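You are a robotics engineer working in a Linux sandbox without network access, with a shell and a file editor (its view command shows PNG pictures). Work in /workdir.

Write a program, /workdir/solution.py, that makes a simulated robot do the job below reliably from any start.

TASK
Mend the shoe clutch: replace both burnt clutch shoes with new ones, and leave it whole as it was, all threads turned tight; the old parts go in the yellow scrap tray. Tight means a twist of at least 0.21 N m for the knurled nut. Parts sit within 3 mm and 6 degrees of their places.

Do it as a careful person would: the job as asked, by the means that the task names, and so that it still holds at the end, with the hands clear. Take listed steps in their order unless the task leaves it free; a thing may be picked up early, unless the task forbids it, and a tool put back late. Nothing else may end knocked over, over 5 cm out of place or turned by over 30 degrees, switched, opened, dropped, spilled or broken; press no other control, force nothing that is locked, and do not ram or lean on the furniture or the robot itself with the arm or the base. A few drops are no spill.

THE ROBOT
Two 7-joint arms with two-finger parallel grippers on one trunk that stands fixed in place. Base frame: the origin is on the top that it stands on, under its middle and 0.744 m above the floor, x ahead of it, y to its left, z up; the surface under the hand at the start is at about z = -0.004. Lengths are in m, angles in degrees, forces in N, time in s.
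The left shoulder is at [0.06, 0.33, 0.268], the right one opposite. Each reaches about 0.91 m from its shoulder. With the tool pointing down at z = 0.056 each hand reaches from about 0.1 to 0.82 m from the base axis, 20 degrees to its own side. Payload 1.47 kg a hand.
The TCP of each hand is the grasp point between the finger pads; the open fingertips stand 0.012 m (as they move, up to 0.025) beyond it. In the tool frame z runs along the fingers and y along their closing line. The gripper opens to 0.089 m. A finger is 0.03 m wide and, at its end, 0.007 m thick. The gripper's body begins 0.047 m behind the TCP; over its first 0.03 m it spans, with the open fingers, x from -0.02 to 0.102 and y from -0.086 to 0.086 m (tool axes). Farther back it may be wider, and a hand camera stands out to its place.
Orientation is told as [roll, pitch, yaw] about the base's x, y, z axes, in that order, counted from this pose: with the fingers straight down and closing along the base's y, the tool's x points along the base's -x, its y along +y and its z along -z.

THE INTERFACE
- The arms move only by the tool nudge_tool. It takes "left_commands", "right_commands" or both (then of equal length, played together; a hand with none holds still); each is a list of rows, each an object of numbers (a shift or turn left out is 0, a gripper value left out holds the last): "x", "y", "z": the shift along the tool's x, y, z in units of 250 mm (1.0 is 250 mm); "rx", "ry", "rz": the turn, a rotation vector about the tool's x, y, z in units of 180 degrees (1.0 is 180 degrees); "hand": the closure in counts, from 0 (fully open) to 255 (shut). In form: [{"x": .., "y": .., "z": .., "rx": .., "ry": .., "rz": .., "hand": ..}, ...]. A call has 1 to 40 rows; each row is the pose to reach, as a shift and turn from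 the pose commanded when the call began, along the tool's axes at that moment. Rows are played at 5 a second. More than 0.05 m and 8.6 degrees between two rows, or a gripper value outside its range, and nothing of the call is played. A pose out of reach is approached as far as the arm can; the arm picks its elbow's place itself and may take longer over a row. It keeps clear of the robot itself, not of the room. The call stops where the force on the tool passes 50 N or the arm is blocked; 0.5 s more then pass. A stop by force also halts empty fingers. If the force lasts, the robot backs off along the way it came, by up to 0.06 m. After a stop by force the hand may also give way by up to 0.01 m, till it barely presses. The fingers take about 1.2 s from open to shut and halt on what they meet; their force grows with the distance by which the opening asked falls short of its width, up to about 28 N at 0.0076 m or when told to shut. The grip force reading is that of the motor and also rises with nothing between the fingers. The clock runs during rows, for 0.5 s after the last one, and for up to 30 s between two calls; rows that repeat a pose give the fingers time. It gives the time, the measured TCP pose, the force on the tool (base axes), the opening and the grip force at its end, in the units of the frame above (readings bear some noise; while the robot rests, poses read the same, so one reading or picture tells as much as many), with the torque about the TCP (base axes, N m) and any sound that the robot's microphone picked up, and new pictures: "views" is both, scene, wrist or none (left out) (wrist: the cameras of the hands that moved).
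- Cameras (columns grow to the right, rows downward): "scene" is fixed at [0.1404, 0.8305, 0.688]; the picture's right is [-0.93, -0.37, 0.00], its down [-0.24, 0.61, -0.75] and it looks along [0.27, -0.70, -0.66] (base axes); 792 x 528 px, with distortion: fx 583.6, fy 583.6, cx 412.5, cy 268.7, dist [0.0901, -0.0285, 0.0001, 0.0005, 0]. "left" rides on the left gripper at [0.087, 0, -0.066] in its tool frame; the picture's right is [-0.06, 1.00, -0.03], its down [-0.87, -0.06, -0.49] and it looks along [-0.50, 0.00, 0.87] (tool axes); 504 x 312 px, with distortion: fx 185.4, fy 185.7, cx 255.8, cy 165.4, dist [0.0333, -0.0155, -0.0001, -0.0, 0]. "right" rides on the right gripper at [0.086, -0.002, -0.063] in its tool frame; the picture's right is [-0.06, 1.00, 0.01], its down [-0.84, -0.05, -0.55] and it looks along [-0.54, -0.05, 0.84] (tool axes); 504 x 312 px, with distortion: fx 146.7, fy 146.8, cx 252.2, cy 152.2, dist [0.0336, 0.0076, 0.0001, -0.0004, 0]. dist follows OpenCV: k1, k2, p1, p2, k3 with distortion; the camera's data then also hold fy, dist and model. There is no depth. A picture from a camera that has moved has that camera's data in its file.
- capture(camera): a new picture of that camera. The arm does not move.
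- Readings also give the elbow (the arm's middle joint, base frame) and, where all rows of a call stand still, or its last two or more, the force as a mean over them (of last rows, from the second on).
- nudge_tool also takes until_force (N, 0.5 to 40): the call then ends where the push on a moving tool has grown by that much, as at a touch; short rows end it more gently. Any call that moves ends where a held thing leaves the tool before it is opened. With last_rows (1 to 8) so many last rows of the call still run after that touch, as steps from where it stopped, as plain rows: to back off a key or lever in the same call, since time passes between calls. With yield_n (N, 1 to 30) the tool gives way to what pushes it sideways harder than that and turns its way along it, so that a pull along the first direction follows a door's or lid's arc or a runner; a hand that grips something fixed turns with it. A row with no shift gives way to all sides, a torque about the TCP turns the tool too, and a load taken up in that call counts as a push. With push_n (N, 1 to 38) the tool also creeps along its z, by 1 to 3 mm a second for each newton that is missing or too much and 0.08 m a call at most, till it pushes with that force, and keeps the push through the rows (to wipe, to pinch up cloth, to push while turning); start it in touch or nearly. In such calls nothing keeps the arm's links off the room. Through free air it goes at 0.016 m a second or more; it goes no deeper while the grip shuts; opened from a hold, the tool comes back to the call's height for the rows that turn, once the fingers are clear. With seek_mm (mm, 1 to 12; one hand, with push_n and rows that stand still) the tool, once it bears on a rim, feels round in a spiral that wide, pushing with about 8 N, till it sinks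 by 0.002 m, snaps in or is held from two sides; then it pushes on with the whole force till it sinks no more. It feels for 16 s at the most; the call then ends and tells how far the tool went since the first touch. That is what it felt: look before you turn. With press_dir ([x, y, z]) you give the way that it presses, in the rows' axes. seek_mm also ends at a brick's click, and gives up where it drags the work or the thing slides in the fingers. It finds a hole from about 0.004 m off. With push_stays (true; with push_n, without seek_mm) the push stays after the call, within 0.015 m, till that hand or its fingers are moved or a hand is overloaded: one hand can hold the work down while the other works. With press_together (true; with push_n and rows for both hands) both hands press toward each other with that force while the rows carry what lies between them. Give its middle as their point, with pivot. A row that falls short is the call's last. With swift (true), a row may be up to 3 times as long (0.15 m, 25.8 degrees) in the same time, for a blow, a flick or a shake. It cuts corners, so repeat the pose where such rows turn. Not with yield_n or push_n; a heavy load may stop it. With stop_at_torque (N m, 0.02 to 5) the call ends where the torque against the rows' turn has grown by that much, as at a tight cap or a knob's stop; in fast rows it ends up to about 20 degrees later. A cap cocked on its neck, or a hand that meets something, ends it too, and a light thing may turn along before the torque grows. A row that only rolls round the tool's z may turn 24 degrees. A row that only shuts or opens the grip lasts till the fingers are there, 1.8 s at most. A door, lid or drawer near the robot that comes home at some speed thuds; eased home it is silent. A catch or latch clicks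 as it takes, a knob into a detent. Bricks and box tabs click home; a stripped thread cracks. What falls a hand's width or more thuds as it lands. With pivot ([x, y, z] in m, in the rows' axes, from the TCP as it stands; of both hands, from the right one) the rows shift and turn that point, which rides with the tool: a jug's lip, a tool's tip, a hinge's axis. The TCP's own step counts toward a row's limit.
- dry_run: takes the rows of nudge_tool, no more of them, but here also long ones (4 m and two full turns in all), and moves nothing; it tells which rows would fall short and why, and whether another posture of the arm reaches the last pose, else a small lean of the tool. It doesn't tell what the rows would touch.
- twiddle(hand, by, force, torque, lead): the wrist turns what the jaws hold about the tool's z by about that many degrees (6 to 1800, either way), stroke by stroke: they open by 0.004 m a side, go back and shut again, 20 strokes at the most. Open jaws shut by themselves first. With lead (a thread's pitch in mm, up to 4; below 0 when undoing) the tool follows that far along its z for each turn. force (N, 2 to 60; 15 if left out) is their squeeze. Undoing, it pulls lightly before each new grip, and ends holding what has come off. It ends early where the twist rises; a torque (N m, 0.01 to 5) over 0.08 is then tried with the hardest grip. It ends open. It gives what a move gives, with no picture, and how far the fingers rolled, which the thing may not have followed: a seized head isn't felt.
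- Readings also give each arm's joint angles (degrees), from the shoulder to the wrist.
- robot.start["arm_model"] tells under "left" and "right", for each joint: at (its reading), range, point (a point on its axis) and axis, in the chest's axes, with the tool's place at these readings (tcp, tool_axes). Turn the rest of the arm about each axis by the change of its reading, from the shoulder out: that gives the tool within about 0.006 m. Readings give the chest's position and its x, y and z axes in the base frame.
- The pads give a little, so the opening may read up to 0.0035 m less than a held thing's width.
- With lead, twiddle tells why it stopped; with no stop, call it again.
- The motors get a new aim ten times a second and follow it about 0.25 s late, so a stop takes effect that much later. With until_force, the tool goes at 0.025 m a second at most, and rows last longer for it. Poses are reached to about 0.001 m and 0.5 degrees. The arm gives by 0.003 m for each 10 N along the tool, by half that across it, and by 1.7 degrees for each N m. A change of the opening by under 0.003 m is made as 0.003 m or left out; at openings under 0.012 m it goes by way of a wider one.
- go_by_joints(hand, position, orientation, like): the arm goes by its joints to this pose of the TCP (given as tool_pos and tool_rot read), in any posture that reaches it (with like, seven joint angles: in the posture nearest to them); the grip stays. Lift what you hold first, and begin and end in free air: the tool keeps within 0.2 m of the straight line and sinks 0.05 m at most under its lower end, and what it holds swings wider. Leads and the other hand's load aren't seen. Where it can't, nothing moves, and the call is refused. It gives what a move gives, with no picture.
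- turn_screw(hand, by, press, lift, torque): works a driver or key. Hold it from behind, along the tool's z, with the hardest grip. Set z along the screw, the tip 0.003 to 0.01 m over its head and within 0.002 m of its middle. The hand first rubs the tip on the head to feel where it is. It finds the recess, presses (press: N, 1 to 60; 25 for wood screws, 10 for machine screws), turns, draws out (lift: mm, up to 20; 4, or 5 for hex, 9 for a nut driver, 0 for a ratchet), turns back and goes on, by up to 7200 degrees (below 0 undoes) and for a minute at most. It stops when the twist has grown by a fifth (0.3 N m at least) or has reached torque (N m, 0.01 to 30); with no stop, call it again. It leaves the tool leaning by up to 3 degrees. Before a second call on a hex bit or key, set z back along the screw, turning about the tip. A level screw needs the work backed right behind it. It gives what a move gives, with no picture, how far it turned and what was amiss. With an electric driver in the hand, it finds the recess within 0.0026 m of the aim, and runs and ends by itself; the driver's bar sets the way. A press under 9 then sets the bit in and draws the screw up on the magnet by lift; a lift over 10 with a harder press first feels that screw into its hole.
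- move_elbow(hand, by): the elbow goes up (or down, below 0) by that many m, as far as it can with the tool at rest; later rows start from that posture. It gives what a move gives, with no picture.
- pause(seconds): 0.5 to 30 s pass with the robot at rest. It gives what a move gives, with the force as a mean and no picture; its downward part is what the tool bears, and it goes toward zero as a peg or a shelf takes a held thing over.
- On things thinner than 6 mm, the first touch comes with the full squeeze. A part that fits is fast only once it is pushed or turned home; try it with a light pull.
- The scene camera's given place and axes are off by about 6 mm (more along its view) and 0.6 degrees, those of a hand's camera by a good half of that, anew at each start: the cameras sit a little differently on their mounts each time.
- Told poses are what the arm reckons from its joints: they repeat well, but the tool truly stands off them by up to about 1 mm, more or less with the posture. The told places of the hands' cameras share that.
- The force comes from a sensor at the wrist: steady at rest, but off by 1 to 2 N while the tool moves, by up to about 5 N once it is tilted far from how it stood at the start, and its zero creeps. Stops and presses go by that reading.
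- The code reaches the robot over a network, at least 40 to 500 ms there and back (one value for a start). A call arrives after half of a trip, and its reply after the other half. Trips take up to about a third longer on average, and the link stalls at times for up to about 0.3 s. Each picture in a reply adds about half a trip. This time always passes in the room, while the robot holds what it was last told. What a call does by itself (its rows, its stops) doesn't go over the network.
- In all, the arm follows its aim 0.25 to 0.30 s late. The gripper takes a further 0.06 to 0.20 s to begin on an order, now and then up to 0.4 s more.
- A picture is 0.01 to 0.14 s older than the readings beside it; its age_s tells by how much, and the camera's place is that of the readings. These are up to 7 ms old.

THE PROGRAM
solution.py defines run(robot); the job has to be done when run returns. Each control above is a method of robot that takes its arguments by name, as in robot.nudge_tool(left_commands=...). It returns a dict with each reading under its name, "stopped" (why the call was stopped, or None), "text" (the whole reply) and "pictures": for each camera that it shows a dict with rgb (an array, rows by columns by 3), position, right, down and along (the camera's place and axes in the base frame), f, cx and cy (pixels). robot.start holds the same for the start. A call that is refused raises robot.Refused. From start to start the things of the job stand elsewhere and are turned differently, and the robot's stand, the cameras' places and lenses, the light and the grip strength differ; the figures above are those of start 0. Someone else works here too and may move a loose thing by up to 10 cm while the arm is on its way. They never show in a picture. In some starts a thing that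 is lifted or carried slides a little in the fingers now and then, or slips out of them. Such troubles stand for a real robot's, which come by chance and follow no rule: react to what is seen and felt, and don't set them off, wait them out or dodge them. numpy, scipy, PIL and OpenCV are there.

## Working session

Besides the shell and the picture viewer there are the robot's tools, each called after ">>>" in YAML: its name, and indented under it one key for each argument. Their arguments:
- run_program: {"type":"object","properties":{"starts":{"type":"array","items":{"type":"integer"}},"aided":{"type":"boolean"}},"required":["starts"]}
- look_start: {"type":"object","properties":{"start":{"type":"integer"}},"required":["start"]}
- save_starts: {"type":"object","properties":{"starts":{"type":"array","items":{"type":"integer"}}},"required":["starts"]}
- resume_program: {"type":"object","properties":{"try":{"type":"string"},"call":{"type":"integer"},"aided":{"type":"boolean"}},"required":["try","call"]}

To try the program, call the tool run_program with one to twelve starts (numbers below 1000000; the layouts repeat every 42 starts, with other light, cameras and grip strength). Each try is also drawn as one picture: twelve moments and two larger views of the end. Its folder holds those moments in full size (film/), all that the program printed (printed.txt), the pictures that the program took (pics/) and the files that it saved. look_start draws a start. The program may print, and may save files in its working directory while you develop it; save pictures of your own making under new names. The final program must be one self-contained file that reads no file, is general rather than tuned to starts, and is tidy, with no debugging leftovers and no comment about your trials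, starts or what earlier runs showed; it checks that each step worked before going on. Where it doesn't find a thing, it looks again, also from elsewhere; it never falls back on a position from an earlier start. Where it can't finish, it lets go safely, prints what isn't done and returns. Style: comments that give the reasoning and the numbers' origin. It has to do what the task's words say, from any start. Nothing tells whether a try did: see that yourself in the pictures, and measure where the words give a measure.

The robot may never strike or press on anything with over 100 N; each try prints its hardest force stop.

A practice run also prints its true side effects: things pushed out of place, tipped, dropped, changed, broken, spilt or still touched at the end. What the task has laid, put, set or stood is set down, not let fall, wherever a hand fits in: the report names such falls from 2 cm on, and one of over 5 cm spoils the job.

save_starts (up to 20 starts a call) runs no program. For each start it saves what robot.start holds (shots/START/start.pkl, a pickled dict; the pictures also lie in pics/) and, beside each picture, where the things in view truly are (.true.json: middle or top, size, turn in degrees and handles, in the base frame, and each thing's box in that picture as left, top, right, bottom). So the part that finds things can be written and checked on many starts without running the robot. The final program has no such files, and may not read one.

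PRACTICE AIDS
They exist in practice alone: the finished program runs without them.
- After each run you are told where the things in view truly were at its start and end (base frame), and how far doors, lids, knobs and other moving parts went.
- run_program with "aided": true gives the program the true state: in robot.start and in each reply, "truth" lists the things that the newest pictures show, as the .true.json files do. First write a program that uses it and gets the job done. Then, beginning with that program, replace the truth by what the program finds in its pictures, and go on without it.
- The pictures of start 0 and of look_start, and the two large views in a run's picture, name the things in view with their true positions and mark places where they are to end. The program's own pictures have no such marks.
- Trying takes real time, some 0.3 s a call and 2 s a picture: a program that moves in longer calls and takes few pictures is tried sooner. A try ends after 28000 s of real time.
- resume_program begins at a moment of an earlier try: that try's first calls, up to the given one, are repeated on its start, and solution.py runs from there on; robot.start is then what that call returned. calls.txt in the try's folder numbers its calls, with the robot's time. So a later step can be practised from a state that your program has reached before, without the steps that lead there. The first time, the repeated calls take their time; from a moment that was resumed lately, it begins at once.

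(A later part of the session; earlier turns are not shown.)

```bash
cd /workdir && cat dev/src/60_job.py
```

```text
# ---------------------------------------------------------------------------------- job

TIGHT = 0.21  # N m, as asked
CLOSE = 150   # the height from which the clutch is looked at closely


class Repair(Handler):
    """The steps of the job."""

    def __init__(self, robot):
        super().__init__(robot)
        self.plate = self.hub = self.old_shoes = None
        self.burnt = []
        self.seats = {}  # where each part that was taken off belongs, in the frame of the base

    def seat_of(self, thing):
        return self.base.pose @ self.seats[thing]

    def note_seat(self, thing):
        self.seats[thing] = inv(self.base.pose) @ thing.pose

    def is_astray(self, shot, thing):
        """Whether a picture shows a part off its seat by more than the task allows."""
        seat = thing.pose = self.seat_of(thing)
        return self.track([shot], thing, fitted=True) and not alike(thing.pose, seat, 3, 5.5)

    def prepare(self):
        """Find everything, and make sure of the reach before anything is taken apart."""
        self.survey()
        shoe = self.spares[0]
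        if not self.holds(shoe, self.tray_slots(shoe), self.ways(GRIPS[NEW_SHOE])):
            raise Trouble("the tray is out of reach")
        turner = self.plan_strokes(self.nut.pose, -1)[0].arm
        for arm in (turner.other, turner):
            self.shots += self.look_round(self.base.pose, CLOSE, [arm])
        self.measure_clutch()
        self.note_seat(self.nut)
        # What the drum hides takes up room all the same; how it is turned will show later.
        self.hub = self.add("hub", HUB, self.base.pose, seated=True)
        self.old_shoes = self.add("shoes", SHOE_RING, self.base.pose, seated=True)
        self.plate = self.add("side plate", PLATE, raised(self.base.pose, PLATE_SEAT), seated=True)

    # The nut

    def plan_strokes(self, pose, way):
        """The hold from which the nut can be turned farthest that way, and that stroke.

        A stroke only rolls the last joint, so the arm stays put and the hand sweeps round.
        """
        plans, last = [], both_ways(150, 5)
        for arm in self.arms:
            for hold in self.holds(self.nut, [pose], [(arm, grip) for grip in GRIPS[NUT]])[:2]:
                rolls = (last - hold.postures[-1][6]) * arm.signs[6]
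                tools = np.array([hold.grip.tool @ frame(yaw=roll) for roll in rolls])
                room = self.room(arm, hold.grip.opening, without=self.stack())
                free = np.min([room.around_hand(at @ tools)
                               for at in (pose, self.over(pose, hold.grip))], axis=(0, 2))
                for i, j in itertools.permutations(range(len(last)), 2):
                    stroke, air = way * (rolls[j] - rolls[i]), free[min(i, j):max(i, j) + 1].min()
                    if 30 < stroke < 176 and air > 3:
                        cost = hold.cost - stroke + 0.1 * abs(last[i] + last[j])
                        cost += 4 * max(12 - air, 0)
                        plans.append((cost, arm, hold.grip._replace(tool=tools[i]), way * stroke))
        for _, arm, grip, stroke in sorted(plans, key=lambda plan: plan[0]):
            hold = self.hold(arm, grip, self.nut, pose)
            if hold:
                return hold, stroke
        raise Trouble("no hand has room to turn the nut")

    def grip_nut(self, way):
        for _ in range(3):
            hold, stroke = self.plan_strokes(self.nut.pose, way)
            if self.reach(hold, self.nut):
                return hold, stroke
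        raise Trouble("the nut cannot be gripped")

    def regrip_nut(self, hold, turned):
        """Let go, roll back to the stroke's start, and grip the nut at its new height."""
        arm, height = hold.arm, (self.nut.pose - self.seat_of(self.nut))[2, 3]
        rise = np.clip(-PITCH * turned / 360, -height, THREAD - height)  # the pads may have slipped
        self.nut.pose = raised(self.nut.pose, rise)
        arm.jaws(hold.grip.opening)
        arm.roll(-turned, (self.nut.pose @ hold.grip.tool - arm.aim)[2, 3])
        arm.tare()
        if not self.shut(hold):
            raise Trouble("the jaws have missed the nut")
        arm.give_way()

    def undo_nut(self):
        """Turn the nut back under a light pull, which lets off when the thread does."""
        hold, stroke = self.grip_nut(-1)
        arm = hold.arm
        for _ in range(int(12 * 360 / -stroke)):  # the nut is only 10 pitches high
            arm.roll(stroke, 2 - PITCH * stroke / 360)  # 2 mm make a pull of 6 N
            if arm.free_force[2] - arm.force[2] < 2.5 and not arm.feel(raised(arm.aim, 6), TOUCH):
                break
            self.regrip_nut(hold, stroke)
        else:
            raise Trouble("the nut does not come off")
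        if not self.deliver(hold, self.nut, lambda: self.free_spots(self.nut)):
            self.move(self.nut, lambda: self.free_spots(self.nut))

    def run_nut_down(self, hold, stroke):
        """Turn the nut on under a light push till it stops; tells whether that is on its seat."""
        arm, left = hold.arm, THREAD / PITCH * 360
        for _ in range(int(2 * left / stroke)):
            before = heading(arm.tool)
            arm.roll(stroke, -1 - PITCH * stroke / 360, step=22 if left > stroke + 270 else 6,
                     stop_at_torque=0.1)
            stopped, turned = arm.stopped, wrap(before - heading(arm.tool) - 90) + 90
            left -= turned
            self.regrip_nut(hold, turned)
            if stopped:
                return left < 540  # where the thread catches varies by up to a turn
        raise Trouble("the nut does not catch its thread")

    def do_up_nut(self):
        def thread_start():
            return [self.seat_of(self.nut) @ frame(z=THREAD, yaw=yaw) for yaw in range(0, 360, 30)]

        for retry in range(3):
            if retry:  # the nut has jammed on its way or dragged the drum round: start both anew
                self.undo_nut()
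                self.put_back(self.drum)
            self.move(self.nut, thread_start)
            hold, stroke = self.grip_nut(1)
            down = self.run_nut_down(hold, stroke)
            twist = down and self.tighten(hold, stroke)
            self.let_go(hold)
            if down and not self.is_astray(self.look(hold.arm), self.drum):
                break
        else:
            raise Trouble("the nut and the drum do not go into their places")
        if twist < TIGHT + 0.03:  # twice the reading's noise
            raise Trouble(f"the nut took only {twist:.2f} N m")
        print(f"The nut took {twist:.2f} N m.")

    def tighten(self, hold, stroke):
        """Turn on in small steps, reading the twist at rest; tells the greatest one.

        The pads slip at 0.1 to 0.4 N m, by how they meet the knurl, so it takes a good bite.
        """
        arm, steps, twist = hold.arm, int(min(stroke, 60) / 3), 0
        for _ in range(4):
            for _ in range(steps):
                arm.roll(3, 0)
                twist = max(twist, arm.twist - arm.free_twist)
                if twist > 1.6 * TIGHT:
                    break
            if twist > 1.3 * TIGHT:
                break
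            self.regrip_nut(hold, 3 * steps)
        return twist

    # The stack

    def park(self, thing):
        self.note_seat(thing)
        self.move(thing, lambda: self.free_spots(thing))

    def put_back(self, thing):
        self.move(thing, lambda: [self.seat_of(thing)])

    def find_plate(self):
        """The plate's three holes also tell how the hub's pins stand, and with them the shoes."""
        shots = self.look_round(self.base.pose, CLOSE)
        others = self.besides(self.plate, self.hub)
        pose = sweep(shots, PLATE, self.plate.pose, others, [0], [0], range(0, 120, 2))
        score, pose = rank(shots, PLATE, [pose], others)[0]
        if score < SURE:
            raise Trouble("the side plate is not to be seen")
        self.hub.pose = frame(*self.base.pose[:3, 3], heading(pose))
        self.plate.pose = raised(self.hub.pose, PLATE_SEAT)
        self.realign(shots)
        self.things.remove(self.old_shoes)
        poses = [self.hub.pose @ frame(*polar(SHOE_MIDDLE, slot, HUB_TOP), slot) for slot in SLOTS]
        self.burnt = [self.add("burnt shoe", BURNT_SHOE, pose, seated=True) for pose in poses]

    def find_burnt_shoes(self):
        """The burnt shoes are the two that look much darker than the third."""
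        shots = self.look_round(self.base.pose, CLOSE)
        top = np.vstack([arc(radius, 20, -25, 18, (-SHOE_MIDDLE, 0, 0)) for radius in (34, 42)])

        def brightness(shoe):
            colours = [shot.colour(apply(shoe.pose, top[:, :3]), self.things) for shot in shots]
            return np.mean([colour for colour in colours if colour is not None])

        *self.burnt, good = sorted(self.burnt, key=brightness)
        if not brightness(good) - brightness(self.burnt[1]) > 0.2:
            raise Trouble("there is no telling which shoes are burnt")
        good.name, good.shape = "good shoe", NEW_SHOE
        self.realign(shots)
        for shoe in self.burnt:
            self.note_seat(shoe)

    def tray_slots(self, shoe):
        """Two shoes lie side by side along the tray, where the open fingers clear its rim.

        Close to a shoulder the hand has to lean, so there a shoe is set down on its edge.
        """
        slots = [self.tray.pose @ frame(0, y, TRAY_FLOOR + ON_EDGE * abs(lean), yaw, lean)
                 for y in (24, -24) for yaw in (90, -90) for lean in (0, 8, -8)]
        return [slot for slot in slots if all(
            other is shoe or other.distance(apply(slot, shoe.shape.edges[:, :3])).min() > 2
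            for other in self.burnt)]

    def scrap_burnt_shoes(self):
        for shoe in itertools.filterfalse(self.in_tray, self.burnt):
            try:
                self.move(shoe, functools.partial(self.tray_slots, shoe))
            except Trouble:
                if not self.in_tray(shoe):  # one that has slid out of the fingers' reach may stay
                    raise

    def fit_new_shoes(self):
        def empty_seats():
            seats = [self.seat_of(old) for old in self.burnt]
            other = next(spare for spare in self.spares if spare is not shoe)
            return [seat for seat in seats if apart(seat, other.pose) > 20]

        for shoe in self.spares:
            self.move(shoe, empty_seats)

    def check_tray(self):
        """Look once more at the burnt shoes, since someone else works here too."""
        for shot in self.look_round(self.tray.pose, 200):
            self.take_stock(shot)
        self.scrap_burnt_shoes()

    def clear_hands(self):
        """Set down on the spot whatever is still held, and draw the hands up from the work."""
        for arm in self.arms:
            if arm.held:
                drop, arm.held = arm.held.pose[2, 3] - self.level + 4, None
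                arm.feel(raised(arm.aim, -drop), TOUCH, slow=10)
            arm.jaws(arm.gap + 10)
            arm.rise(self.level + 180, 2 * TOUCH)

    def steps(self):
        return [("find the parts", self.prepare),
                ("undo the nut", self.undo_nut),
                ("take off the drum", lambda: self.park(self.drum)),
                ("find the side plate", self.find_plate),
                ("take off the side plate", lambda: self.park(self.plate)),
                ("find the burnt shoes", self.find_burnt_shoes),
                ("lay the burnt shoes in the tray", self.scrap_burnt_shoes),
                ("fit the new shoes", self.fit_new_shoes),
                ("put back the side plate", lambda: self.put_back(self.plate)),
                ("put back the drum", lambda: self.put_back(self.drum)),
                ("tighten the nut", self.do_up_nut),
                ("check the tray", self.check_tray)]


def run(robot):
    repair = Repair(robot)
    steps = repair.steps()
    try:
        while steps:
            steps[0][1]()
            del steps[0]
        print("The clutch is mended.")
    except Exception as trouble:  # whatever has gone wrong, the hands must still let go safely
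        print(f"Stopped: {trouble}. Not done: {', '.join(name for name, _ in steps)}.")
    repair.clear_hands()
```

```bash
cd /workdir && cat dev/src/00_head.py dev/src/40_bench.py
```

```text
"""Mend the shoe clutch: swap its two burnt shoes for new ones and build it up again.

The clutch is a stack on an upright shaft, in the order of the leaflet: three shoes on
pins, a side plate, a drum and a knurled nut. The robot takes the stack apart, lays the
burnt shoes in the scrap tray, fits the new ones and puts everything back. Each move is
done by the arm that has more room for it.

Every thing is found by matching a model of its edges to the pictures. Every way of an
arm is checked against these models before it is taken, and the last stretch toward any
contact is felt. A part is looked for afresh before each grip, and measured in the fingers
before it is fitted, since things may be moved and may slide.

Lengths are in mm, angles in degrees, forces in N; poses are 4 x 4 matrices.
"""
import copy
import functools
import itertools
from collections import namedtuple

import cv2
import numpy as np
from numpy.linalg import inv, norm
from scipy.sparse.csgraph import dijkstra
from scipy.spatial.distance import cdist
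from scipy.spatial.transform import Rotation

CHANCE = np.random.default_rng(0)


class Trouble(Exception):
    """A step that did not work, even after looking and trying again."""


class Slip(Trouble):
    """The jaws have lost what they held."""


# ----------------------------------------------------------------------------- geometry

DOWN = np.diag([-1.0, 1.0, -1.0, 1.0])  # the tool's axes at roll = pitch = yaw = 0


def wrap(angle, period=360):
    return (angle + period / 2) % period - period / 2


def turn(axis, angle):
    """Rotation matrices about axis 0, 1 or 2, for one angle or an array of them."""
    angle = np.radians(angle)
    i, j = (axis + 1) % 3, (axis + 2) % 3
    matrix = np.zeros(np.shape(angle) + (3, 3))
    matrix[..., axis, axis] = 1
    matrix[..., i, i] = matrix[..., j, j] = np.cos(angle)
    matrix[..., j, i] = np.sin(angle)
    matrix[..., i, j] = -np.sin(angle)
    return matrix


def frame(x=0.0, y=0.0, z=0.0, yaw=0.0, pitch=0.0, roll=0.0):
    pose = np.eye(4)
    pose[:3, :3] = turn(2, yaw) @ turn(1, pitch) @ turn(0, roll)
    pose[:3, 3] = x, y, z
    return pose


def change(six):
    """The pose given by a shift and a rotation vector."""
    pose = frame(*six[:3])
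    pose[:3, :3] = cv2.Rodrigues(np.radians(np.asarray(six[3:], float)))[0]
    return pose


def nudged(pose, six):
    """A pose shifted, and turned about its own origin, along the base's axes; or many such."""
    six = np.asarray(six, float)
    poses = np.tile(pose, six.shape[:-1] + (1, 1))
    poses[..., :3, :3] = Rotation.from_rotvec(six[..., 3:], degrees=True).as_matrix() @ pose[:3, :3]
    poses[..., :3, 3] += six[..., :3]
    return poses


def difference(a, b):
    """Shift and rotation vector that lead from pose a to pose b, in a's axes."""
    step = inv(a) @ b
    return np.r_[step[:3, 3], Rotation.from_matrix(step[:3, :3]).as_rotvec(degrees=True)]


def apply(pose, points):
    """Carry points (n x 3) along with a pose, or with each of a stack of poses."""
    return points @ np.swapaxes(pose[..., :3, :3], -1, -2) + pose[..., None, :3, 3]


def raised(pose, height):
    return frame(z=height) @ pose


def heading(pose):
    return np.degrees(np.arctan2(pose[1, 0], pose[0, 0]))


def tilt(pose):
    return np.degrees(np.arccos(np.clip(pose[2, 2], -1, 1)))


def levelled(pose):
    return frame(*pose[:3, 3], heading(pose))


def apart(a, b):
    """Level distance between two poses."""
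    return norm(a[:2, 3] - b[:2, 3])


def alike(a, b, distance, angle):
    six = difference(a, b)
    return norm(six[:3]) < distance and norm(six[3:]) < angle


def polar(radius, angle, z=0.0):
    return np.array([radius * np.cos(np.radians(angle)), radius * np.sin(np.radians(angle)), z])


def both_ways(limit, step):
    return np.arange(-limit, limit + step / 2, step)


def unit(vectors):
    return vectors / np.maximum(norm(vectors, axis=-1, keepdims=True), 1e-9)


# -------------------------------------------------------------------------------- bench

# The clutch is bolted square to the bench. The wall runs 535 mm behind it, on the leaflet's
# side, and the bench's nearest edge 338 mm before it.
WALL = Shape([Solid(-800, 2000, half=(3000, 500), at=frame(y=500 + 500))])
HIGH = 340  # at this height a hand clears the leaflet (265 mm), the tallest thing about
# Grades of evidence: chance gives up to the first, a thing in plain view more than the last.
DOUBTFUL, SURE, CLEAR = 0.3, 0.45, 0.65


class Bench:
    """What is known of the workplace: finds the things, and takes the arms between them."""

    def __init__(self, robot):
        self.robot = robot
        self.arms = left, right = Arm(robot, "left"), Arm(robot, "right")
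        left.other, right.other = right, left
        self.level = -5.0  # the robot stands on plates on the bench; measured in the survey
        self.things, self.shots, self.spares = [], [], []
        self.base = self.drum = self.nut = self.tray = self.wall = self.clutter = None
        self.sought = []          # the things that were looked for in the present move
        self.evidence_then = None  # tells what the survey's pictures showed besides the parts

    def add(self, *description, seated=False):
        self.things.append(Thing(*description, seated=seated))
        return self.things[-1]

    def besides(self, *these):
        return [thing for thing in self.things if thing not in these]

    def stack(self):
        return [thing for thing in self.things if thing.seated]

    def loose(self, *but):
        held = [arm.held for arm in self.arms]
        return [thing for thing in self.besides(*but, *held, *self.stack()) if thing.shape in SMALL]

    # Moving

    def room(self, arm, gap=OPEN, load=None, without=(), other_at=None):
        """The free space for an arm, with the other one in a posture or making what room it can."""
        other = arm.other
        if other_at is None:
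            limbs = other.core if other.asides else other.limbs(other.joints)
        else:
            limbs = other.limbs(other_at)
        things = self.besides(arm.held, *without) + [other.column, limbs]
        return Room(arm, things, self.level, gap, load)

    def list_asides(self, arm):
        """Find the postures, high up and round its outer side, in which an arm can wait."""
        other = arm.other
        room = Room(arm, [*self.things, other.column, other.core], self.level, OPEN)
        for angle in np.sign(arm.shoulder[1]) * np.arange(-45, 136, 15):
            places = [arm.shoulder + polar(radius, angle) for radius in (320, 400, 480)]
            choices = [room.choose([(0, [frame(x, y, 400, angle + 180) @ DOWN])])
                       for x, y, _ in places]
            if any(choices):
                arm.asides.append([choice.postures[0] for choice in choices if choice])
            elif arm.asides:  # the arm could not swing past here
                break
        del arm.asides[:-10]  # the inner ones are only for an arm that has few others

    def travel(self, arm, postures, turns=2):
        """Take an arm to the first of the postures that it will need; tells whether it got there.

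        The other arm makes room first. If it cannot get past, it is this one's turn to do so,
        unless it carries something.
        """
        other, turns = arm.other, min(turns, 1) if arm.held else turns
        needed = [arm.limbs(joints) for joints in postures]
        way = [arm.limbs(joints) for joints in np.linspace(arm.joints, postures[0], 7)[1:-1]]

        def cost(joints):
            balls = other.limbs(joints).shape
            there, between = ([(limbs.distance(balls.centres) - balls.radii).min()
                               for limbs in stretch] for stretch in (needed, way))
            tight = np.clip([80 - min(there), 10 - min(there), 10 - min(between)], 0, [80, 40, 40])
            swing = np.abs(joints - other.joints)[:6].max()
            inward = max(joints[0] + 15, 0)  # waiting on its inner side, it may shut this arm in
            return 0.3 * swing + 2 * inward + tight @ [1, 8, 4] if min(there[:2]) > -10 else np.inf

        asides = [min(row, key=cost) for row in other.asides if turns]
        for aside in sorted([other.joints, *asides], key=cost):
            legs = np.isfinite(cost(aside)) and self._route(arm, postures[:1], aside)
            if legs and (aside is other.joints or self.travel(other, [aside], turns - 1)):
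                return self._drive(arm, legs)
        return False

    def _route(self, arm, legs, other_at, direct=True):
        load = arm.held and (arm.held.shape, arm.in_hand)
        room = self.room(arm, arm.gap, load, other_at=other_at)
        routes = (room.route(arm.joints, legs, margin, direct) for margin in (MARGIN, MARGIN / 2))
        return next(filter(None, routes), None)

    def _drive(self, arm, legs):
        refused = False
        for _ in range(6):
            route = self._route(arm, legs[-1:] if refused else legs, arm.other.joints, not refused)
            legs = route or legs
            while route:
                refused = not arm.swing(route[0])
                if refused:
                    break
                astray = np.abs(arm.joints - route.pop(0)).max() > 8
                if not route:
                    return True
                if astray:  # the rest of the way was checked from another posture
                    break
        return False

    # Looking

    def shot(self, reply, camera):
        parts = [MAST]
        for arm in self.arms:
            parts += [arm.column, arm.hand(), arm.limbs(arm.joints, arm.side != camera)]
        arm = next((arm for arm in self.arms if arm.side == camera), None)
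        return Shot(reply["pictures"][camera], parts, arm)

    def look(self, arm):
        return self.shot(self.robot.capture(camera=arm.side), arm.side)

    def look_at(self, pose, height, arms=None, unlike=None):
        """A picture from over a place, if an arm gets there; from another side than a given one."""
        options, stances = [], ((-50, 15), (20, 0), (110, 0))  # the camera looks 30 degrees aslant
        for yaw, (back, lean) in itertools.product(range(0, 360, 20), stances):
            same = 0 if unlike is None else 180 - abs(wrap(yaw - heading(unlike.hand.pose @ DOWN)))
            tool = frame(*pose[:2, 3], self.level + height, yaw) @ frame(-back, pitch=lean) @ DOWN
            options.append((0.5 * same + 0.4 * max(back, 0), [tool]))
        choices = [(self.room(arm, arm.gap).choose(options, arm.joints), arm)
                   for arm in arms or self.arms]
        for choice, arm in sorted(filter(all, choices), key=lambda c: (bool(c[1].held), c[0].cost)):
            if self.travel(arm, choice.postures):
                return self.look(arm)
        return None

    def look_round(self, pose, height, arms=None):
        """Two pictures of a place from opposite sides, as far as an arm gets there."""
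        first = self.look_at(pose, height, arms)
        second = first and self.look_at(pose, height, [first.arm], first)
        return [shot for shot in (first, second) if shot]

    def look_about(self, radius, phase):
        """Pictures from a ring of places high over the bench."""
        ring = [frame(*polar(radius, angle + phase)) for angle in range(0, 360, 72)]
        return list(filter(None, [self.look_at(step @ self.base.pose, HIGH) for step in ring]))

    def track(self, shots, thing, fitted=False):
        """Measure a thing anew where it was; tells whether it showed there.

        A part that was just fitted may be caught some way over its seat. A picture tells heights
        to 1 mm, so short of that the known height is the better one.
        """
        shape, others = thing.shape, self.besides(thing)
        spread = LYING if abs(wrap(tilt(thing.pose), 180)) < 2 else ROCKING
        score, pose = rank(shots, shape, [thing.pose], others, spread=spread)[0]
        if fitted:
            guesses = [raised(guess, z) for guess in (thing.pose, pose) for z in range(0, 13, 2)]
            score, pose = rank(shots, shape, guesses, others, spread=LEVEL, widths=(2.5, 1.5))[0]
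        rise = (pose - thing.pose)[2, 3]
        if shape in (NEW_SHOE, PLATE, DRUM):  # only the holes tell the upper face, or the turn
            rival = (pose @ UPSIDE_DOWN if shape is NEW_SHOE
                     else sweep(shots, shape, pose, others, [0], [0], range(0, shape.period, 2)))
            score, pose = max((score, pose), (evidence(shots, shape, rival, others) - 0.05, rival),
                              key=lambda pair: pair[0])
        if score > SURE:
            thing.seen_at(pose if fitted and rise > 2.5 else raised(pose, -rise))
        return score > SURE

    def realign(self, shots):
        """Shift the clutch to where these pictures show it.

        An arm truly stands up to 1 mm off its readings, differently in each posture, and its
        camera shares that. So the clutch is measured from where the hand is about to work.
        """
        base, stack = self.base.pose, self.stack()

        def place(thing, six):
            return base @ change(six) @ inv(base) @ thing.pose

        views = [View(shot, thing.shape, functools.partial(place, thing), self.besides(thing))
                 for shot in shots for thing in stack]
        x, y, z, _, _, yaw = fit(views, BOLTED, (2.5, 1.5, 1.5))
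        for thing in stack:
            thing.pose = place(thing, [x, y, z, 0, 0, yaw])

    def is_taken(self, shape, pose, but=None):
        """Whether a shape at a pose would sink into the bench, or its upper half into a thing."""
        points = apply(pose, shape.edges[:, :3])
        upper = points[points[:, 2] > points[:, 2].mean()]
        gaps = np.array([thing.distance(upper) for thing in self.besides(but)])
        sunk = np.percentile(gaps, [15, 50], axis=1).T < [-2, 2]  # a part deeply, or the most of it
        return points[:, 2].min() < self.level - 4 or sunk.any()

    def take_stock(self, shot, but=None):
        """Check the loose things in view, and look for any that is gone; tells whether one was."""
        gone = []
        for thing in self.loose(but, *self.sought):
            if apart(thing.pose, shot.camera) < 200:
                self.track([shot], thing)
                others = self.besides(thing)
                pose = refine([shot], thing.shape, thing.pose, others)
                edges, share = shot.edges(thing.shape, pose, others)
                if share > 0.3 and shot.agreement(edges, [pose])[0] < SURE - 0.05:
                    gone.append(thing)
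        for thing in gone:
            self.find_again(thing)
        return bool(gone)

    def find_again(self, thing):
        """Look for a thing that was moved or has fallen, ever more widely; tells whether found."""
        self.sought.append(thing)
        # A doubtful sighting is worth a few tries, since the jaws will tell.
        best = DOUBTFUL if self.sought.count(thing) < 4 else SURE, None, None
        for look, middle, reach, cell in (
                (lambda: self.look_round(thing.pose, 200), thing.pose, 150, 1.5),
                (lambda: self.look_round(thing.pose, 300), thing.pose, 300, 2),
                (lambda: self.look_about(280, 36), self.base.pose, 650, 2.5)):
            shots = look()
            score, pose = self.likeliest(shots, thing, middle, reach, cell)
            if score > DOUBTFUL - 0.1 and (score < CLEAR or apart(pose, thing.pose) > 100):
                shots = self.look_round(pose, 170)
                score, pose = self.likeliest(shots, thing, pose, 30, 1.5)
            if score > best[0]:
                best = score, pose, shots[-1]
            if score > SURE:
                break
        _, pose, shot = best
        if shot:
            scrap_over = thing.shape is BURNT_SHOE and tilt(pose) > 120  # either face may be up
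            thing.seen_at(pose @ UPSIDE_DOWN if scrap_over else pose)
            self.take_stock(shot)
        return bool(shot)

    def likeliest(self, shots, thing, around, reach, cell):
        """The pose within reach of a place at which a thing shows best, as (evidence, pose).

        Most often it lies on the bench. But a fallen part may also lean on another, or rest on
        the clutch at any height. It has to show in two pictures, by edges that are new there.
        """
        shape, others, (x, y) = thing.shape, self.besides(thing), around[:2, 3]

        def novelty(pose):
            now = sorted(evidence([shot], shape, pose, others) for shot in shots)
            return np.mean(now[-2:]) - max(self.evidence_then(shape, pose), 0)

        def best(guesses, count, **how):
            poses = [refine(shots, shape, guess, others, **how) for guess in guesses]
            found = [(novelty(pose), pose) for pose in poses
                     if shape in SHOES or tilt(pose) < 40 if not self.is_taken(shape, pose, thing)]
            return sorted(found, key=lambda pair: -pair[0])[:count]

        if not shots:
            return 0, None
        for other in self.loose(thing):  # a falling part may have nudged them
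            self.track(shots, other)
        threaded = [self.over_shoes(shots, others)] if shape is PLATE else []
        shots = [shot.blind_to(others) for shot in shots]
        lies = LIES if shape in SHOES else [FLAT]
        guesses = [guess for lie in lies for guess in search(
            shots, shape, frame(x, y, self.level) @ lie, others, reach, cell, 2 + reach // 50)]
        lying = best(guesses, 1)
        areas = [(frame(x, y, self.level + z), reach) for z in (8, 18)]
        if apart(around, self.base.pose) < reach + 60:
            areas += [(raised(self.base.pose, z), 60) for z in range(30, 101, 10)]
        guesses += [guess for (middle, wide), lie in itertools.product(areas, lies[:2])
                    for guess in search(shots, shape, middle @ lie, others, wide, cell, 3)]
        guesses = [pose for _, pose in best(guesses, 8, spread=LEANING)]
        if shape in SHOES:
            guesses += [guess @ UPSIDE_DOWN for guess in guesses[:2]]
        leaning = best(guesses + [tumble(shots, shape, guess, others) for guess in guesses], 1,
                       spread=LEANING, widths=(2.5, 1.5))
        leaning = [(score - 0.06, pose) for score, pose in leaning]  # more unknowns fit better
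        return max([(0, None), *lying, *leaning, *threaded], key=lambda pair: pair[0])

    def over_shoes(self, shots, others):
        """The side plate on the shaft, lying on the shoes or on their pins, as (evidence, pose).

        There its rim and its holes look like theirs, so it has to cover their other edges.
        """
        seat, lifts = raised(self.base.pose, PLATE_SEAT), (0, PIVOT_TOP - PLATE_SEAT)
        guesses = [sweep(shots, PLATE, seat, others, [0], [z], range(0, 120, 2)) for z in lifts]
        score, pose = rank(shots, PLATE, guesses, others, widths=(2.5, 1.5))[0]
        showing = count = 0
        for shot, part in itertools.product(shots, self.stack()):
            edges, _ = shot.edges(part.shape, part.pose, others)
            under = edges[PLATE.hides(pose, apply(part.pose, edges[:, :3]), shot.camera[:3, 3])]
            showing += len(under) * shot.agreement(under, [part.pose])[0]
            count += len(under)
        return score - showing / max(count, 1), pose

    # The first survey

    def survey(self):
        """Find everything, from so high up that nothing on the bench is in the way."""
        self.shots = [self.shot(self.robot.start, arm.side) for arm in self.arms]
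        for arm in self.arms:
            arm.glide(raised(arm.tool, max(HIGH - arm.tool[2, 3], 15)))
            self.shots.append(self.look(arm))
            self.calibrate_on_fingers(arm)
        self.find_clutch()
        self.find_leaflet()
        for arm in self.arms:
            self.list_asides(arm)
        fixed = self.things
        for radius, phase in ((200, 0), (280, 36), (120, 18)):
            self.shots += self.look_about(radius, phase)
            self.things = list(fixed)
            for arm in self.arms:
                self.calibrate_on_fingers(arm)
            self.measure_clutch()
            missing = self.find_tray_and_spares()
            if not missing:
                break
        else:
            raise Trouble(f"not to be seen: {', '.join(missing)}")
        self.evidence_then = functools.partial(
            evidence, [shot.blind_to(self.things) for shot in self.shots],
            others=[copy.copy(thing) for thing in self.things])
        self.clutter = self.add("clutter", self.find_clutter())

    @staticmethod
    def _seen_with_error(shot, pose, error):
        """Where a pose would seem to be in a picture if its camera had another error."""
        return shot.camera @ inv(shot.told @ change(error)) @ pose

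    def _finger_views(self, arm, part):
        return [View(shot, shot.hand.shape, lambda values, shot=shot: self._seen_with_error(
            shot, shot.hand.pose, values[part]), []) for shot in self.shots if shot.arm is arm]

    def calibrate_on_fingers(self, arm):
        """A hand's camera sits some 3.5 mm and 0.35 degrees off; the fingers in view tell how."""
        views, shifts = self._finger_views(arm, slice(6)), both_ways(12, 2)
        first = scan(views[-5:], shifts, shifts, shifts[::2], [0], [0], [0])
        arm.camera_error = change(fit(views, CAMERA_SPREAD, first=first))

    def find_clutch(self):
        """Find the drum. The fixed camera is aimed at the work, but is too rough for more."""
        scenes = [self.shot(self.robot.start, "scene"),
                  self.shot(self.robot.capture(camera="scene"), "scene")]
        middle = frame(z=self.level + DRUM_SEAT)
        for roll in (90, 90, 90, 0):
            shots = scenes + self.shots
            guesses = [guess for shot in shots
                       for guess in search([shot], DRUM, middle, [], 1200, 4, 2)]
            found = [[rank([shot], DRUM, [guess], [], spread=LEVEL, widths=(7, 4, 2))[0]
                      for shot in shots] for guess in guesses]
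            best = max(found, key=lambda fits: sum(max(score - 0.3, 0) for score, _ in fits))
            best.sort(key=lambda pair: -pair[0])
            if best[1][0] > SURE:  # in two pictures, so it is no picture of a drum
                x, y, _ = best[0][1][:3, 3]
                pose = frame(x, y, self.level, heading(best[0][1]))
                self.base = self.add("base", BASE, pose, seated=True)
                self.drum = self.add("drum", DRUM, raised(pose, DRUM_SEAT), seated=True)
                self.nut = self.add("nut", NUT, raised(pose, NUT_SEAT), seated=True)
                return
            for arm in self.arms:  # turn the hands where they are, to look to other sides
                toward = -np.sign(self.robot.start[f"{arm.side}_joint angles"][6]) * arm.signs[6]
                arm.glide(arm.tool @ frame(yaw=toward * roll))
                self.shots.append(self.look(arm))
        raise Trouble("the clutch is not to be seen")

    def measure_clutch(self):
        """Fit the drum's place and both cameras' errors together, to all pictures so far."""
        drum = sweep(self.shots, DRUM, self.drum.pose, self.besides(self.drum),
                     both_ways(20, 4), both_ways(12, 4), both_ways(5, 5))
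        views, first = [], [np.zeros(6)]
        for arm, part in zip(self.arms, (slice(6, 12), slice(12, 18))):
            first.append(difference(np.eye(4), arm.camera_error))
            views += self._finger_views(arm, part)
            views += [View(shot, DRUM, lambda values, shot=shot, part=part: self._seen_with_error(
                shot, drum @ change(values[:6]), values[part]), self.besides(self.drum))
                for shot in self.shots if shot.arm is arm]
        values = fit(views, LEVEL + 2 * CAMERA_SPREAD, (5, 4, 2.5, 1.5), np.concatenate(first))
        drum = drum @ change(values[:6])
        for arm, error in zip(self.arms, values[6:].reshape(2, 6)):
            arm.camera_error = change(error)
        self.level = drum[2, 3] - DRUM_SEAT
        self.drum.pose = levelled(drum)
        self.nut.pose = raised(self.drum.pose, NUT_SEAT - DRUM_SEAT)
        bases = [frame(*drum[:2, 3], self.level, yaw) for yaw in range(90)]
        score = sum(shot.agreement(BASE.edges[BASE.edges[:, 2] > 5], bases) for shot in self.shots)
        self.base.pose = bases[score.argmax()]

    def find_tray_and_spares(self):
        """Find the tray and the two new shoes; tells what is missing."""
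        middle, missing = self.base.pose, []
        guesses = search(self.shots, TRAY, middle, self.things, 500, 3, 4)
        trays = [pose for score, pose in rank(self.shots, TRAY, guesses, self.things)
                 if score > SURE and self.is_yellow(pose)]
        if trays:
            self.tray = self.add("tray", TRAY, trays[0])
        else:
            missing.append("the yellow tray")
        self.spares = []
        guesses = search(self.shots, NEW_SHOE, middle, self.things, 500, 2.2, 12)
        for score, pose in rank(self.shots, NEW_SHOE, guesses, self.things, widths=(2.5, 1.5)):
            if score > SURE and len(self.spares) < 2 and not self.is_taken(NEW_SHOE, pose):
                self.spares.append(self.add("new shoe", NEW_SHOE, pose))
        return missing + ["a new shoe"] * (2 - len(self.spares))

    def find_leaflet(self):
        """Find the leaflet, which faces the clutch from some side, and with it the wall."""
        face = LEAFLET.edges[:len(LEAFLET.edges) // 2:2]
        guesses = np.array([self.base.pose @ frame(yaw=yaw) @ frame(x, y)
                            for yaw in range(0, 360, 4) for x in range(-240, 241, 20)
                            for y in range(160, 361, 16)])
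        shot = None
        for _ in range(3):
            shot = self.look_at(self.base.pose, HIGH, unlike=shot)
            self.shots += [shot] if shot else []
            self.measure_clutch()
            score = sum(shot.agreement(face, guesses, blur=2.5) for shot in self.shots)
            best = [sweep(self.shots, LEAFLET, guess, self.things, both_ways(20, 4), [0],
                          both_ways(4, 1)) for guess in guesses[np.argsort(-score)[:4]]]
            score, pose = rank(self.shots, LEAFLET, best, self.things)[0]
            if score > SURE:
                behind = heading(pose) - wrap(heading(pose) - heading(self.base.pose), 90)
                self.add("leaflet", LEAFLET, pose)
                self.wall = self.add("wall", WALL, frame(*self.base.pose[:3, 3], behind))
                return
        raise Trouble("the leaflet is not to be seen, so there is no telling where there is room")

    def is_yellow(self, pose):
        floor = apply(pose, np.vstack([rectangle(x, x, TRAY_FLOOR) for x in (10, 20, 30)]))
        colours = [shot.colour(floor, self.things) for shot in self.shots]
        return any(c is not None and min(c[:2]) - c[2] > 0.5 for c in colours)

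    def find_clutter(self):
        """Balls over the painted parts of the neighbouring job, whatever their form.

        A point of space is taken as filled if it looks far more colourful than the bench in
        nearly every picture, and is neither over nor close by a thing of this job.
        """
        steps = both_ways(600, 20)
        spots = np.array(list(itertools.product(steps, steps, [10]))) + self.base.pose[:3, 3]
        for thing in self.things:
            spots = spots[thing.distance(spots) > (130 if thing.shape in (TRAY, BASE) else 45)]
        points = np.vstack([spots + [0, 0, z] for z in range(0, 160, 20)])
        bare = apply(self.base.pose, arc(180, 0, step=10)[:, :3])
        votes, views = np.zeros(len(points)), np.zeros(len(points))
        for shot in self.shots:
            wood = shot.colour(bare, self.things)
            if wood is not None:
                tint = np.log(shot.image + 4) - wood
                gaudy = cv2.dilate(np.float32(np.ptp(tint, axis=2) > 0.5), np.ones((5, 5)))
                eye = shot.camera[:3, 3]
                behind = eye + (points - eye) * (eye[2] - self.level) / (eye[2] - points[:, 2:])
                seen = shot.sees(behind, self.things)  # no known thing lies on the same ray
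                columns, rows = shot.project(points[seen]).round().astype(int).T
                votes[seen] += gaudy[rows, columns]
                views += seen
        points = points[(votes >= 3) & (votes >= 0.8 * views)]
        return Balls(np.c_[points, np.full(len(points), 17)])
```

```bash
cd /workdir && cat dev/src/30_arm.py
```

```text
# --------------------------------------------------------------------------------- arms

# The arm's build, read off robot.start["arm_model"]: the joints turn about z, y, z, y, z, y, z
# in turn, and these vectors lead from the shoulder to the elbow, the wrist and the TCP.
UPPER_ARM, FOREARM, HAND = np.array([[52.5, 0, 293], [-77.5, 0, 342.5], [-76, 0, 246.8]])
# Within these angles the elbow stays up and the wrist unflipped, so that a straight move of
# the joints leads from any such posture to any other without folding the arm onto itself.
EASY_LOW, EASY_HIGH = np.array([[-175, -80, -80, 0, -100, -5, -175],
                                [175, 118, 80, 181, 100, 150, 175]])
COLUMN = 74         # how far the robot's own guard keeps the hand from a shoulder's upright axis
MARGIN = 12         # free room wanted round everything on the way between two places
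GIVE = 0.15         # mm that the arm yields to a newton across the tool

# Balls (x, y, z, radius) over the right arm's housings; the left arm is its mirror image.
SHOULDER_BALLS = np.array([[0, 75, 0, 58], [0, 70, 95, 58], [0, 0, 100, 58], [0, 0, 200, 66]])
FOREARM_BALLS = np.array([[0, 0, 0, 56], [0, -70, 0, 56], [-77, -65, 0, 56], [-77, 0, 0, 56],
                          [-77, 0, 70, 50], [-77, 0, 140, 50], [-77, -10, 205, 50],
                          [-77, -35, 275, 52]])
WRIST_BALLS = np.array([[0, 0, 0, 48], [0, -50, 0, 46], [-10, 0, -45, 50]])

# The camera mast between the arms: foot, neck, bracket and the pole that leans back.
MAST = Thing("mast", Shape([Solid(-15, 55, 52), Solid(55, 125, 38),
                            Solid(100, 135, 28, (55, 0), at=frame(x=-32)),
                            Solid(0, 800, 20, at=frame(x=-22, z=120, pitch=-12))]))


@functools.lru_cache(maxsize=None)
def hand_balls(gap):
    """Balls (x, y, z, radius) that cover the hand: the first ten the fingers, then the rest."""
    tip, half = fingertips(gap), gap / 2
    finger = [(x, half + 3.5, tip - 4.5, 4.5) for x in (-11, 0, 11)]
    finger += [(x, half + 7, tip - 20, 8) for x in (-8, 8)]
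    knuckle = [(0, half + 9, tip - 40, 15), (0, half + 24, tip - 62, 18),
               (0, half / 2 + 28, -70, 20), (0, 14, -108, 42)]
    mirrored = [(x, side * y, z, r) for x, y, z, r in finger + knuckle for side in (1, -1)]
    camera = [(90, 0, -70, 26), (60, 0, -105, 22), (-42, 0, -95, 24)]
    return np.array(mirrored + camera + [(0, 0, z, 48) for z in (-150, -190, -230, -270)])


class Arm:
    """One arm: its readings, its kinematics and its calls to the robot."""

    def __init__(self, robot, side):
        self.robot, self.side = robot, side
        model = robot.start["arm_model"][side]
        self.shoulder = (np.array(robot.start["chest position"]) + model["point"][0]) * 1000
        self.signs = np.where(np.arange(7) % 2, 1, np.sign(model["axis"][0][2]))
        self.low, self.high = np.clip(np.array(model["range"], float).T, EASY_LOW, EASY_HIGH)
        x, y, z = self.shoulder
        foot = [Solid(-15, z + 55, COLUMN), Solid(-15, 3, half=(88, 66), at=frame(x=-15))]
        self.column = Thing("column", Shape(foot), frame(x, y))
        self.core = Thing("arm", Shape([Solid(z, z + 330, 80)]), frame(x, y))  # never quite free
        self.other = None                # the other arm
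        self.camera_error = np.eye(4)    # from the camera's told pose to its true one
        self.held = self.in_hand = None  # the thing in the jaws, and its pose in the tool frame
        self.asked = OPEN                # the opening that the jaws were last asked for
        self.asides = []                 # for some headings, postures in which it can wait
        self.read(robot.start)
        self.tare()

    def read(self, reply, aim=None):
        """Take in the readings after a call that was to end at the pose aim."""
        def value(name):
            return np.array(reply[f"{self.side}_{name}"], float)

        self.tool = frame(*value("tool_pos") * 1000, *value("tool_rot")[::-1]) @ DOWN
        self.joints, self.gap = value("joint angles"), round(float(value("finger_gap")) * 1000, 1)
        self.force = value("wrist_force")
        self.twist = -value("torque") @ self.tool[:3, 2]  # what the hand exerts round its axis
        self.stopped = reply.get("stopped")
        # Rows count from the commanded pose, which a stop or a row out of reach sets back.
        reached = aim is not None and not self.stopped and alike(aim, self.tool, 5, 3)
        self.aim = aim if reached else self.tool
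        if self.held:
            self.held.pose = self.tool @ self.in_hand
            if self.gap < self.asked + 1.2 or "left the tool" in str(self.stopped):
                lost, self.held = self.held, None
                raise Slip(f"the {lost.name} slipped out of the fingers")
        elif self.other and self.other.held:  # a load may also slip while its arm waits
            self.other.read(reply, self.other.aim)

    def tare(self):
        """Note the readings of a hand that touches nothing: their zero creeps."""
        self.free_force, self.free_twist = self.force, self.twist

    def carry(self, thing, in_hand):
        self.held, self.in_hand = thing, in_hand
        thing.pose, thing.seated = self.tool @ in_hand, False

    # Kinematics

    def postures(self, pose, last_joint):
        """Joint angles for a tool pose, one row for each angle of the last joint; NaN if none.

        With that joint fixed the wrist's place is known. Its distance from the shoulder gives
        the elbow's angle, its direction joints 5 and 6, and what is left the shoulder's three.
        """
        last = last_joint * self.signs[6]
        wrist = pose[:3, :3] @ turn(2, -last - 180)
        reach = (pose[:3, 3] - self.shoulder) @ wrist - HAND  # shoulder to wrist, wrist's axes
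        upper, fore = norm(UPPER_ARM), norm(FOREARM)
        found = []
        with np.errstate(invalid="ignore"):
            bend = np.arccos(((reach ** 2).sum(1) - upper ** 2 - fore ** 2) / (2 * upper * fore))
            q4 = np.degrees(bend + np.arcsin(UPPER_ARM[0] / upper) - np.arcsin(FOREARM[0] / fore))
            same = turn(1, -q4) @ UPPER_ARM + FOREARM  # the same reach in the forearm's axes
            swing = np.arccos(same[:, 2] / np.hypot(reach[:, 0], reach[:, 2]))
            for flip in (1, -1):
                q6 = np.degrees(flip * swing - np.arctan2(reach[:, 0], reach[:, 2]))
                x, y, _ = np.einsum("nij,nj->in", turn(1, q6), reach)
                q5 = np.degrees(np.arctan2(0, same[:, 0]) - np.arctan2(y, x))
                rest = wrist @ turn(1, -q6) @ turn(2, -q5) @ turn(1, -q4)
                over = np.where(rest[:, 2, 0] > 0, -1, 1)  # the way that keeps joint 3 within 90
                shoulder = np.degrees([np.arctan2(over * rest[:, 1, 2], over * rest[:, 0, 2]),
                                       over * np.arccos(rest[:, 2, 2]),
                                       np.arctan2(over * rest[:, 2, 1], -over * rest[:, 2, 0])])
                found.append(np.stack([*shoulder, q4, wrap(q5), wrap(q6), last], 1))
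        return np.where(np.abs(found[0][:, 4:5]) < np.abs(found[1][:, 4:5]), *found) * self.signs

    def strain(self, joints):
        """How awkward postures are: elbow swung aside or joints near their ends (inf beyond)."""
        room = np.nan_to_num(np.minimum(joints - self.low, self.high - joints))
        tight = np.clip(np.array([20, 15, 20, 12, 22, 15, 20]) - room, 0, None).sum(-1)
        stretched = np.clip(50 - joints[..., 3], 0, None)  # the elbow is straight at 23 degrees
        cost = 0.5 * np.abs(joints[..., 2]) + 0.3 * np.abs(joints[..., 4]) + 4 * (tight + stretched)
        return np.where((room.min(-1) > 4) & (stretched < 15), cost, np.inf)

    def skeleton(self, joints):
        """The tool's poses, and the balls over the arm from the shoulder to the wrist."""
        q = np.moveaxis(np.asarray(joints) * self.signs, -1, 0)
        shoulder_axes = turn(2, q[0]) @ turn(1, q[1])
        upper_axes = shoulder_axes @ turn(2, q[2])
        fore_axes = upper_axes @ turn(1, q[3])
        wrist_axes = fore_axes @ turn(2, q[4]) @ turn(1, q[5])
        elbow = self.shoulder + upper_axes @ UPPER_ARM
        wrist = elbow + fore_axes @ FOREARM
        tool = np.zeros(wrist.shape[:-1] + (4, 4))
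        tool[..., :3, :3], tool[..., 3, 3] = wrist_axes @ turn(2, q[6] + 180), 1
        tool[..., :3, 3] = wrist + wrist_axes @ HAND
        parts = ((self.shoulder, shoulder_axes, SHOULDER_BALLS), (elbow, fore_axes, FOREARM_BALLS),
                 (wrist, wrist_axes, WRIST_BALLS))
        mirror = [1, self.signs[0], 1]
        centres = [joint[..., None, :] + balls[:, :3] * mirror @ axes.swapaxes(-1, -2)
                   for joint, axes, balls in parts]
        return tool, np.concatenate(centres, -2), np.concatenate([part[2][:, 3] for part in parts])

    def hand(self):
        return Thing("hand", hand_shape(self.gap), self.tool)

    def limbs(self, joints, with_hand=True):
        """The arm in a posture, for the other arm to avoid or for pictures to leave out."""
        tool, centres, radii = self.skeleton(joints)
        hand = hand_balls(round(self.gap))[:None if with_hand else 0]
        balls = np.c_[np.vstack([centres, apply(tool, hand[:, :3])]), np.r_[radii, hand[:, 3] + 25]]
        return Thing("arm", Balls(balls))

    # Calls

    def play(self, rows, gap=None, **options):
        """Play rows, each a shift and turn from the commanded pose, maybe with a new opening."""
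        scaled = np.asarray(rows, float) / [250, 250, 250, 180, 180, 180]
        commands = [dict(zip(("x", "y", "z", "rx", "ry", "rz"), row)) for row in scaled.tolist()]
        if gap is not None:
            self.asked = min(gap, OPEN)
            commands[0]["hand"] = round(255 * (1 - self.asked / OPEN))
        reply = self.robot.nudge_tool(**{f"{self.side}_commands": commands}, **options)
        self.read(reply, None if "push_n" in options else self.aim @ change(rows[-1]))

    def jaws(self, gap):
        """Open or shut the jaws; the further rows give them time and the force as a mean."""
        self.play(np.zeros((3, 6)), gap)

    def glide(self, target):
        """Go straight to a pose through free air, easing in and out so as to end at rest."""
        six = difference(self.aim, target)
        count = int(np.clip(np.ceil(max(norm(six[:3]) / 20, norm(six[3:]) / 5)), 1, 38))
        shares = (1 - np.cos(np.linspace(0, np.pi, count + 1)[1:])) / 2
        self.play([share * six for share in [*shares, 1]])

    def feel(self, target, force, slow=0.0):
        """Go straight toward a pose; tells whether a push of that force ended it early.

        A stop takes 0.25 s, so the last (slow) mm are crept at 7.5 mm/s: a touch there
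        overshoots by 2 mm, or 6 N.
        """
        six = difference(self.aim, target)
        length = max(norm(six[:3]), norm(six[3:]), 0.1)
        left = np.r_[np.arange(0, slow, 1.5), np.arange(slow, length, max(5, length / 16))]
        self.play([six * (1 - way / length) for way in left[left < length][::-1]],
                  until_force=force)
        return bool(self.stopped)

    def rise(self, height, force):
        """Feel the way straight up till the tool is at that height, unless it is there."""
        if height > self.aim[2, 3] + 1:
            self.feel(raised(self.aim, height - self.aim[2, 3]), force)

    def swing(self, joints):
        """Go to a posture by the joints; tells whether the robot took the call."""
        tool = self.skeleton(joints)[0]
        angles = Rotation.from_matrix((tool @ DOWN)[:3, :3]).as_euler("xyz", degrees=True)
        try:
            reply = self.robot.go_by_joints(hand=self.side, position=(tool[:3, 3] / 1000).tolist(),
                                            orientation=angles.tolist(), like=joints.tolist())
        except self.robot.Refused:
            return False
        self.read(reply, tool)
        if self.stopped:
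            raise Trouble(f"the {self.side} arm was stopped on its way: {self.stopped}")
        return True

    def seek(self):
        """Feel round for the hole or pin on whose rim the held thing bears."""
        self.play(np.zeros((3, 6)), push_n=8, seek_mm=3)

    def roll(self, angle, rise, step=22, **options):
        """Rise a little and roll the hand round its axis; the last rows bring it to rest."""
        angles = np.linspace(0, angle, int(np.ceil(abs(angle) / step)) + 1)
        self.play([[0, 0, -rise, 0, 0, part] for part in [*angles, *[angle] * 3]], **options)

    def give_way(self):
        """Step aside as far as the arm is bent by a level push; tells the step."""
        step = np.r_[GIVE * (self.force - self.free_force)[:2], 0]
        if norm(step) > 0.4:
            self.glide(frame(*step) @ self.aim)
        return step


Choice = namedtuple("Choice", "cost index postures")


class Room:
    """The free space for one arm, with its jaws at some opening and maybe a load in them."""

    def __init__(self, arm, things, level, gap, load=None):
        self.arm, self.things, self.level, self.load = arm, things, level, load
        self.balls = hand_balls(round(gap))
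        if load:  # its points get a radius under 0, since it must touch where it is set down
            shape, in_hand = load
            points = apply(in_hand, shape.points)
            self.balls = np.vstack([self.balls, np.c_[points, np.full(len(points), -2.5)]])

    def around_hand(self, tools):
        """Room round the hand at each pose: first to the robot's body, then to all else."""
        centres, radii = apply(tools, self.balls[:, :3]), self.balls[:, 3]
        distances = [np.minimum(self.arm.column.distance(centres), MAST.distance(centres)),
                     centres[..., 2] - self.level,
                     *(thing.distance(centres) for thing in self.things)]
        return (np.stack(distances, 1) - radii).min(2)

    def around_arm(self, joints):
        """The same for the links behind the hand, in each posture."""
        _, centres, radii = self.arm.skeleton(joints)
        own, far = MAST.distance(centres), centres[:, -5:]  # only the far links can fold back
        housing = (norm(far[:, :, None] - centres[:, None, :2], axis=3) - radii[:2]).min(2)
        column = self.arm.column.distance(far)
        own[:, -5:] = np.min([own[:, -5:], column + 12, housing - 12], axis=0)
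        tall = [thing for thing in self.things if thing.shape not in SMALL]
        distances = [own, centres[..., 2] - self.level - 120,  # well over all small things
                     *(thing.distance(centres) for thing in tall)]
        return (np.stack(distances, 1) - radii).min(2)

    def choose(self, options, start=None):
        """The best of the options, with the postures at its poses, or None.

        An option is (cost, poses): the hand is to pass through these poses with its last joint
        at one angle. Tight room, awkward postures and the way from the start add to its cost.
        """
        def crowding(room):
            cost = 4 * np.maximum(12 - room[:, 0], 0) + 3 * np.maximum(20 - room[:, 1:], 0).sum(1)
            return np.where(room.min(1) > 1, cost, np.inf)

        if not options:
            return None
        stack = np.array([pose for _, poses in options for pose in poses])
        bounds = np.cumsum([0] + [len(poses) for _, poses in options])[:-1]
        costs = np.maximum.reduceat(crowding(self.around_hand(stack)), bounds)
        costs += [cost for cost, _ in options]
        best, last_joint = Choice(np.inf, None, None), np.arange(-170, 171, 2.0)
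        for index in np.argsort(costs, kind="stable"):
            if costs[index] >= best.cost:
                break
            _, poses = options[index]
            joints = np.stack([self.arm.postures(pose, last_joint) for pose in poses], 1)
            total = costs[index] + self.arm.strain(joints).max(1)
            if start is not None:
                total += 0.1 * np.abs(np.nan_to_num(joints[:, 0]) - start).max(1)
            order = [i for i in np.argsort(total)[:24] if total[i] < best.cost]
            if order:
                tight = crowding(self.around_arm(joints[order].reshape(-1, 7)))
                total = total[order] + tight.reshape(len(order), -1).max(1)
                if total.min() < best.cost:
                    best = Choice(total.min(), index, joints[order[total.argmin()]])
        return best if np.isfinite(best.cost) else None

    def around(self, joints):
        return np.hstack([self.around_hand(self.arm.skeleton(joints)[0]), self.around_arm(joints)])

    def _passable(self, a, b, allowed):
        joints = np.linspace(a, b, int(np.abs(b - a).max() / (1 if self.load else 2)) + 3)
        path = self.arm.skeleton(joints)[0][:, :3, 3]
        # go_by_joints refuses ways that stray by 200 mm or sink by 50 mm.
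        strays = norm(path - np.linspace(path[0], path[-1], len(path)), axis=1).max() > 160
        sinks = min(path[0, 2], path[-1, 2]) - path[:, 2].min() > 35
        return not strays and not sinks and (self.around(joints) > allowed).all()

    def route(self, start, legs, margin, direct):
        """Postures that lead to the last of some legs by free straight joint moves, or None.

        The stations to choose from lie on those legs, over both ends and scattered between them.
        The shortest chain is checked link by link, and blocked links are struck out.
        """
        *known, goal = legs
        ends = self.around(np.array([start, goal]))
        if ends[1].min() < -3:
            return None
        allowed = np.minimum(ends.min(0) - 2, margin)
        if direct and self._passable(start, goal, allowed):
            return [goal]
        over = [self.arm.postures(raised(self.arm.skeleton(end)[0], height), end[6:])[0]
                for height in (40, 90, 160, 240) for end in (start, goal)]
        stations = np.array([s for s in (start, goal, *over) if np.isfinite(s).all()])
        a, b = stations[CHANCE.integers(len(stations), size=(2, 400))]
        scatter = CHANCE.normal(size=(400, 7)) * CHANCE.uniform(0, 25, (400, 1))
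        extra = np.vstack([*known, stations[2:], a + CHANCE.random((400, 1)) * (b - a) + scatter])
        upright = self.arm.skeleton(extra)[0][:, 2, 2] < -0.8  # a load hangs, at 37 degrees at most
        roomy = (self.around(extra) > allowed).all(1)
        usable = upright & roomy & np.isfinite(self.arm.strain(extra))
        stations = np.vstack([start, goal, extra[usable][:150]])
        links = np.abs(stations[:, None] - stations)
        links = links.max(2) + 0.3 * links.mean(2) + 45  # a call costs as long as 45 degrees of way
        links[:, 2:] += 0.3 * self.arm.strain(stations[2:])
        if self.load:  # it is carried low, so as not to fall far if it slips
            links += self.arm.skeleton(stations)[0][:, 2, 3] - self.level
        links[0, 1] = links[1, 0] = 0
        free = set()
        for _ in range(400):
            before = dijkstra(links, indices=0, return_predecessors=True)[1]
            if before[1] < 0:
                break
            chain = [1]
            while chain[0]:
                chain.insert(0, before[chain[0]])
            for i, j in zip(chain, chain[1:]):
                if (i, j) not in free and not self._passable(stations[i], stations[j], allowed):
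                    links[i, j] = links[j, i] = 0
                    break
                free.add((i, j))
            else:
                return list(stations[chain[1:]])
        return None
```

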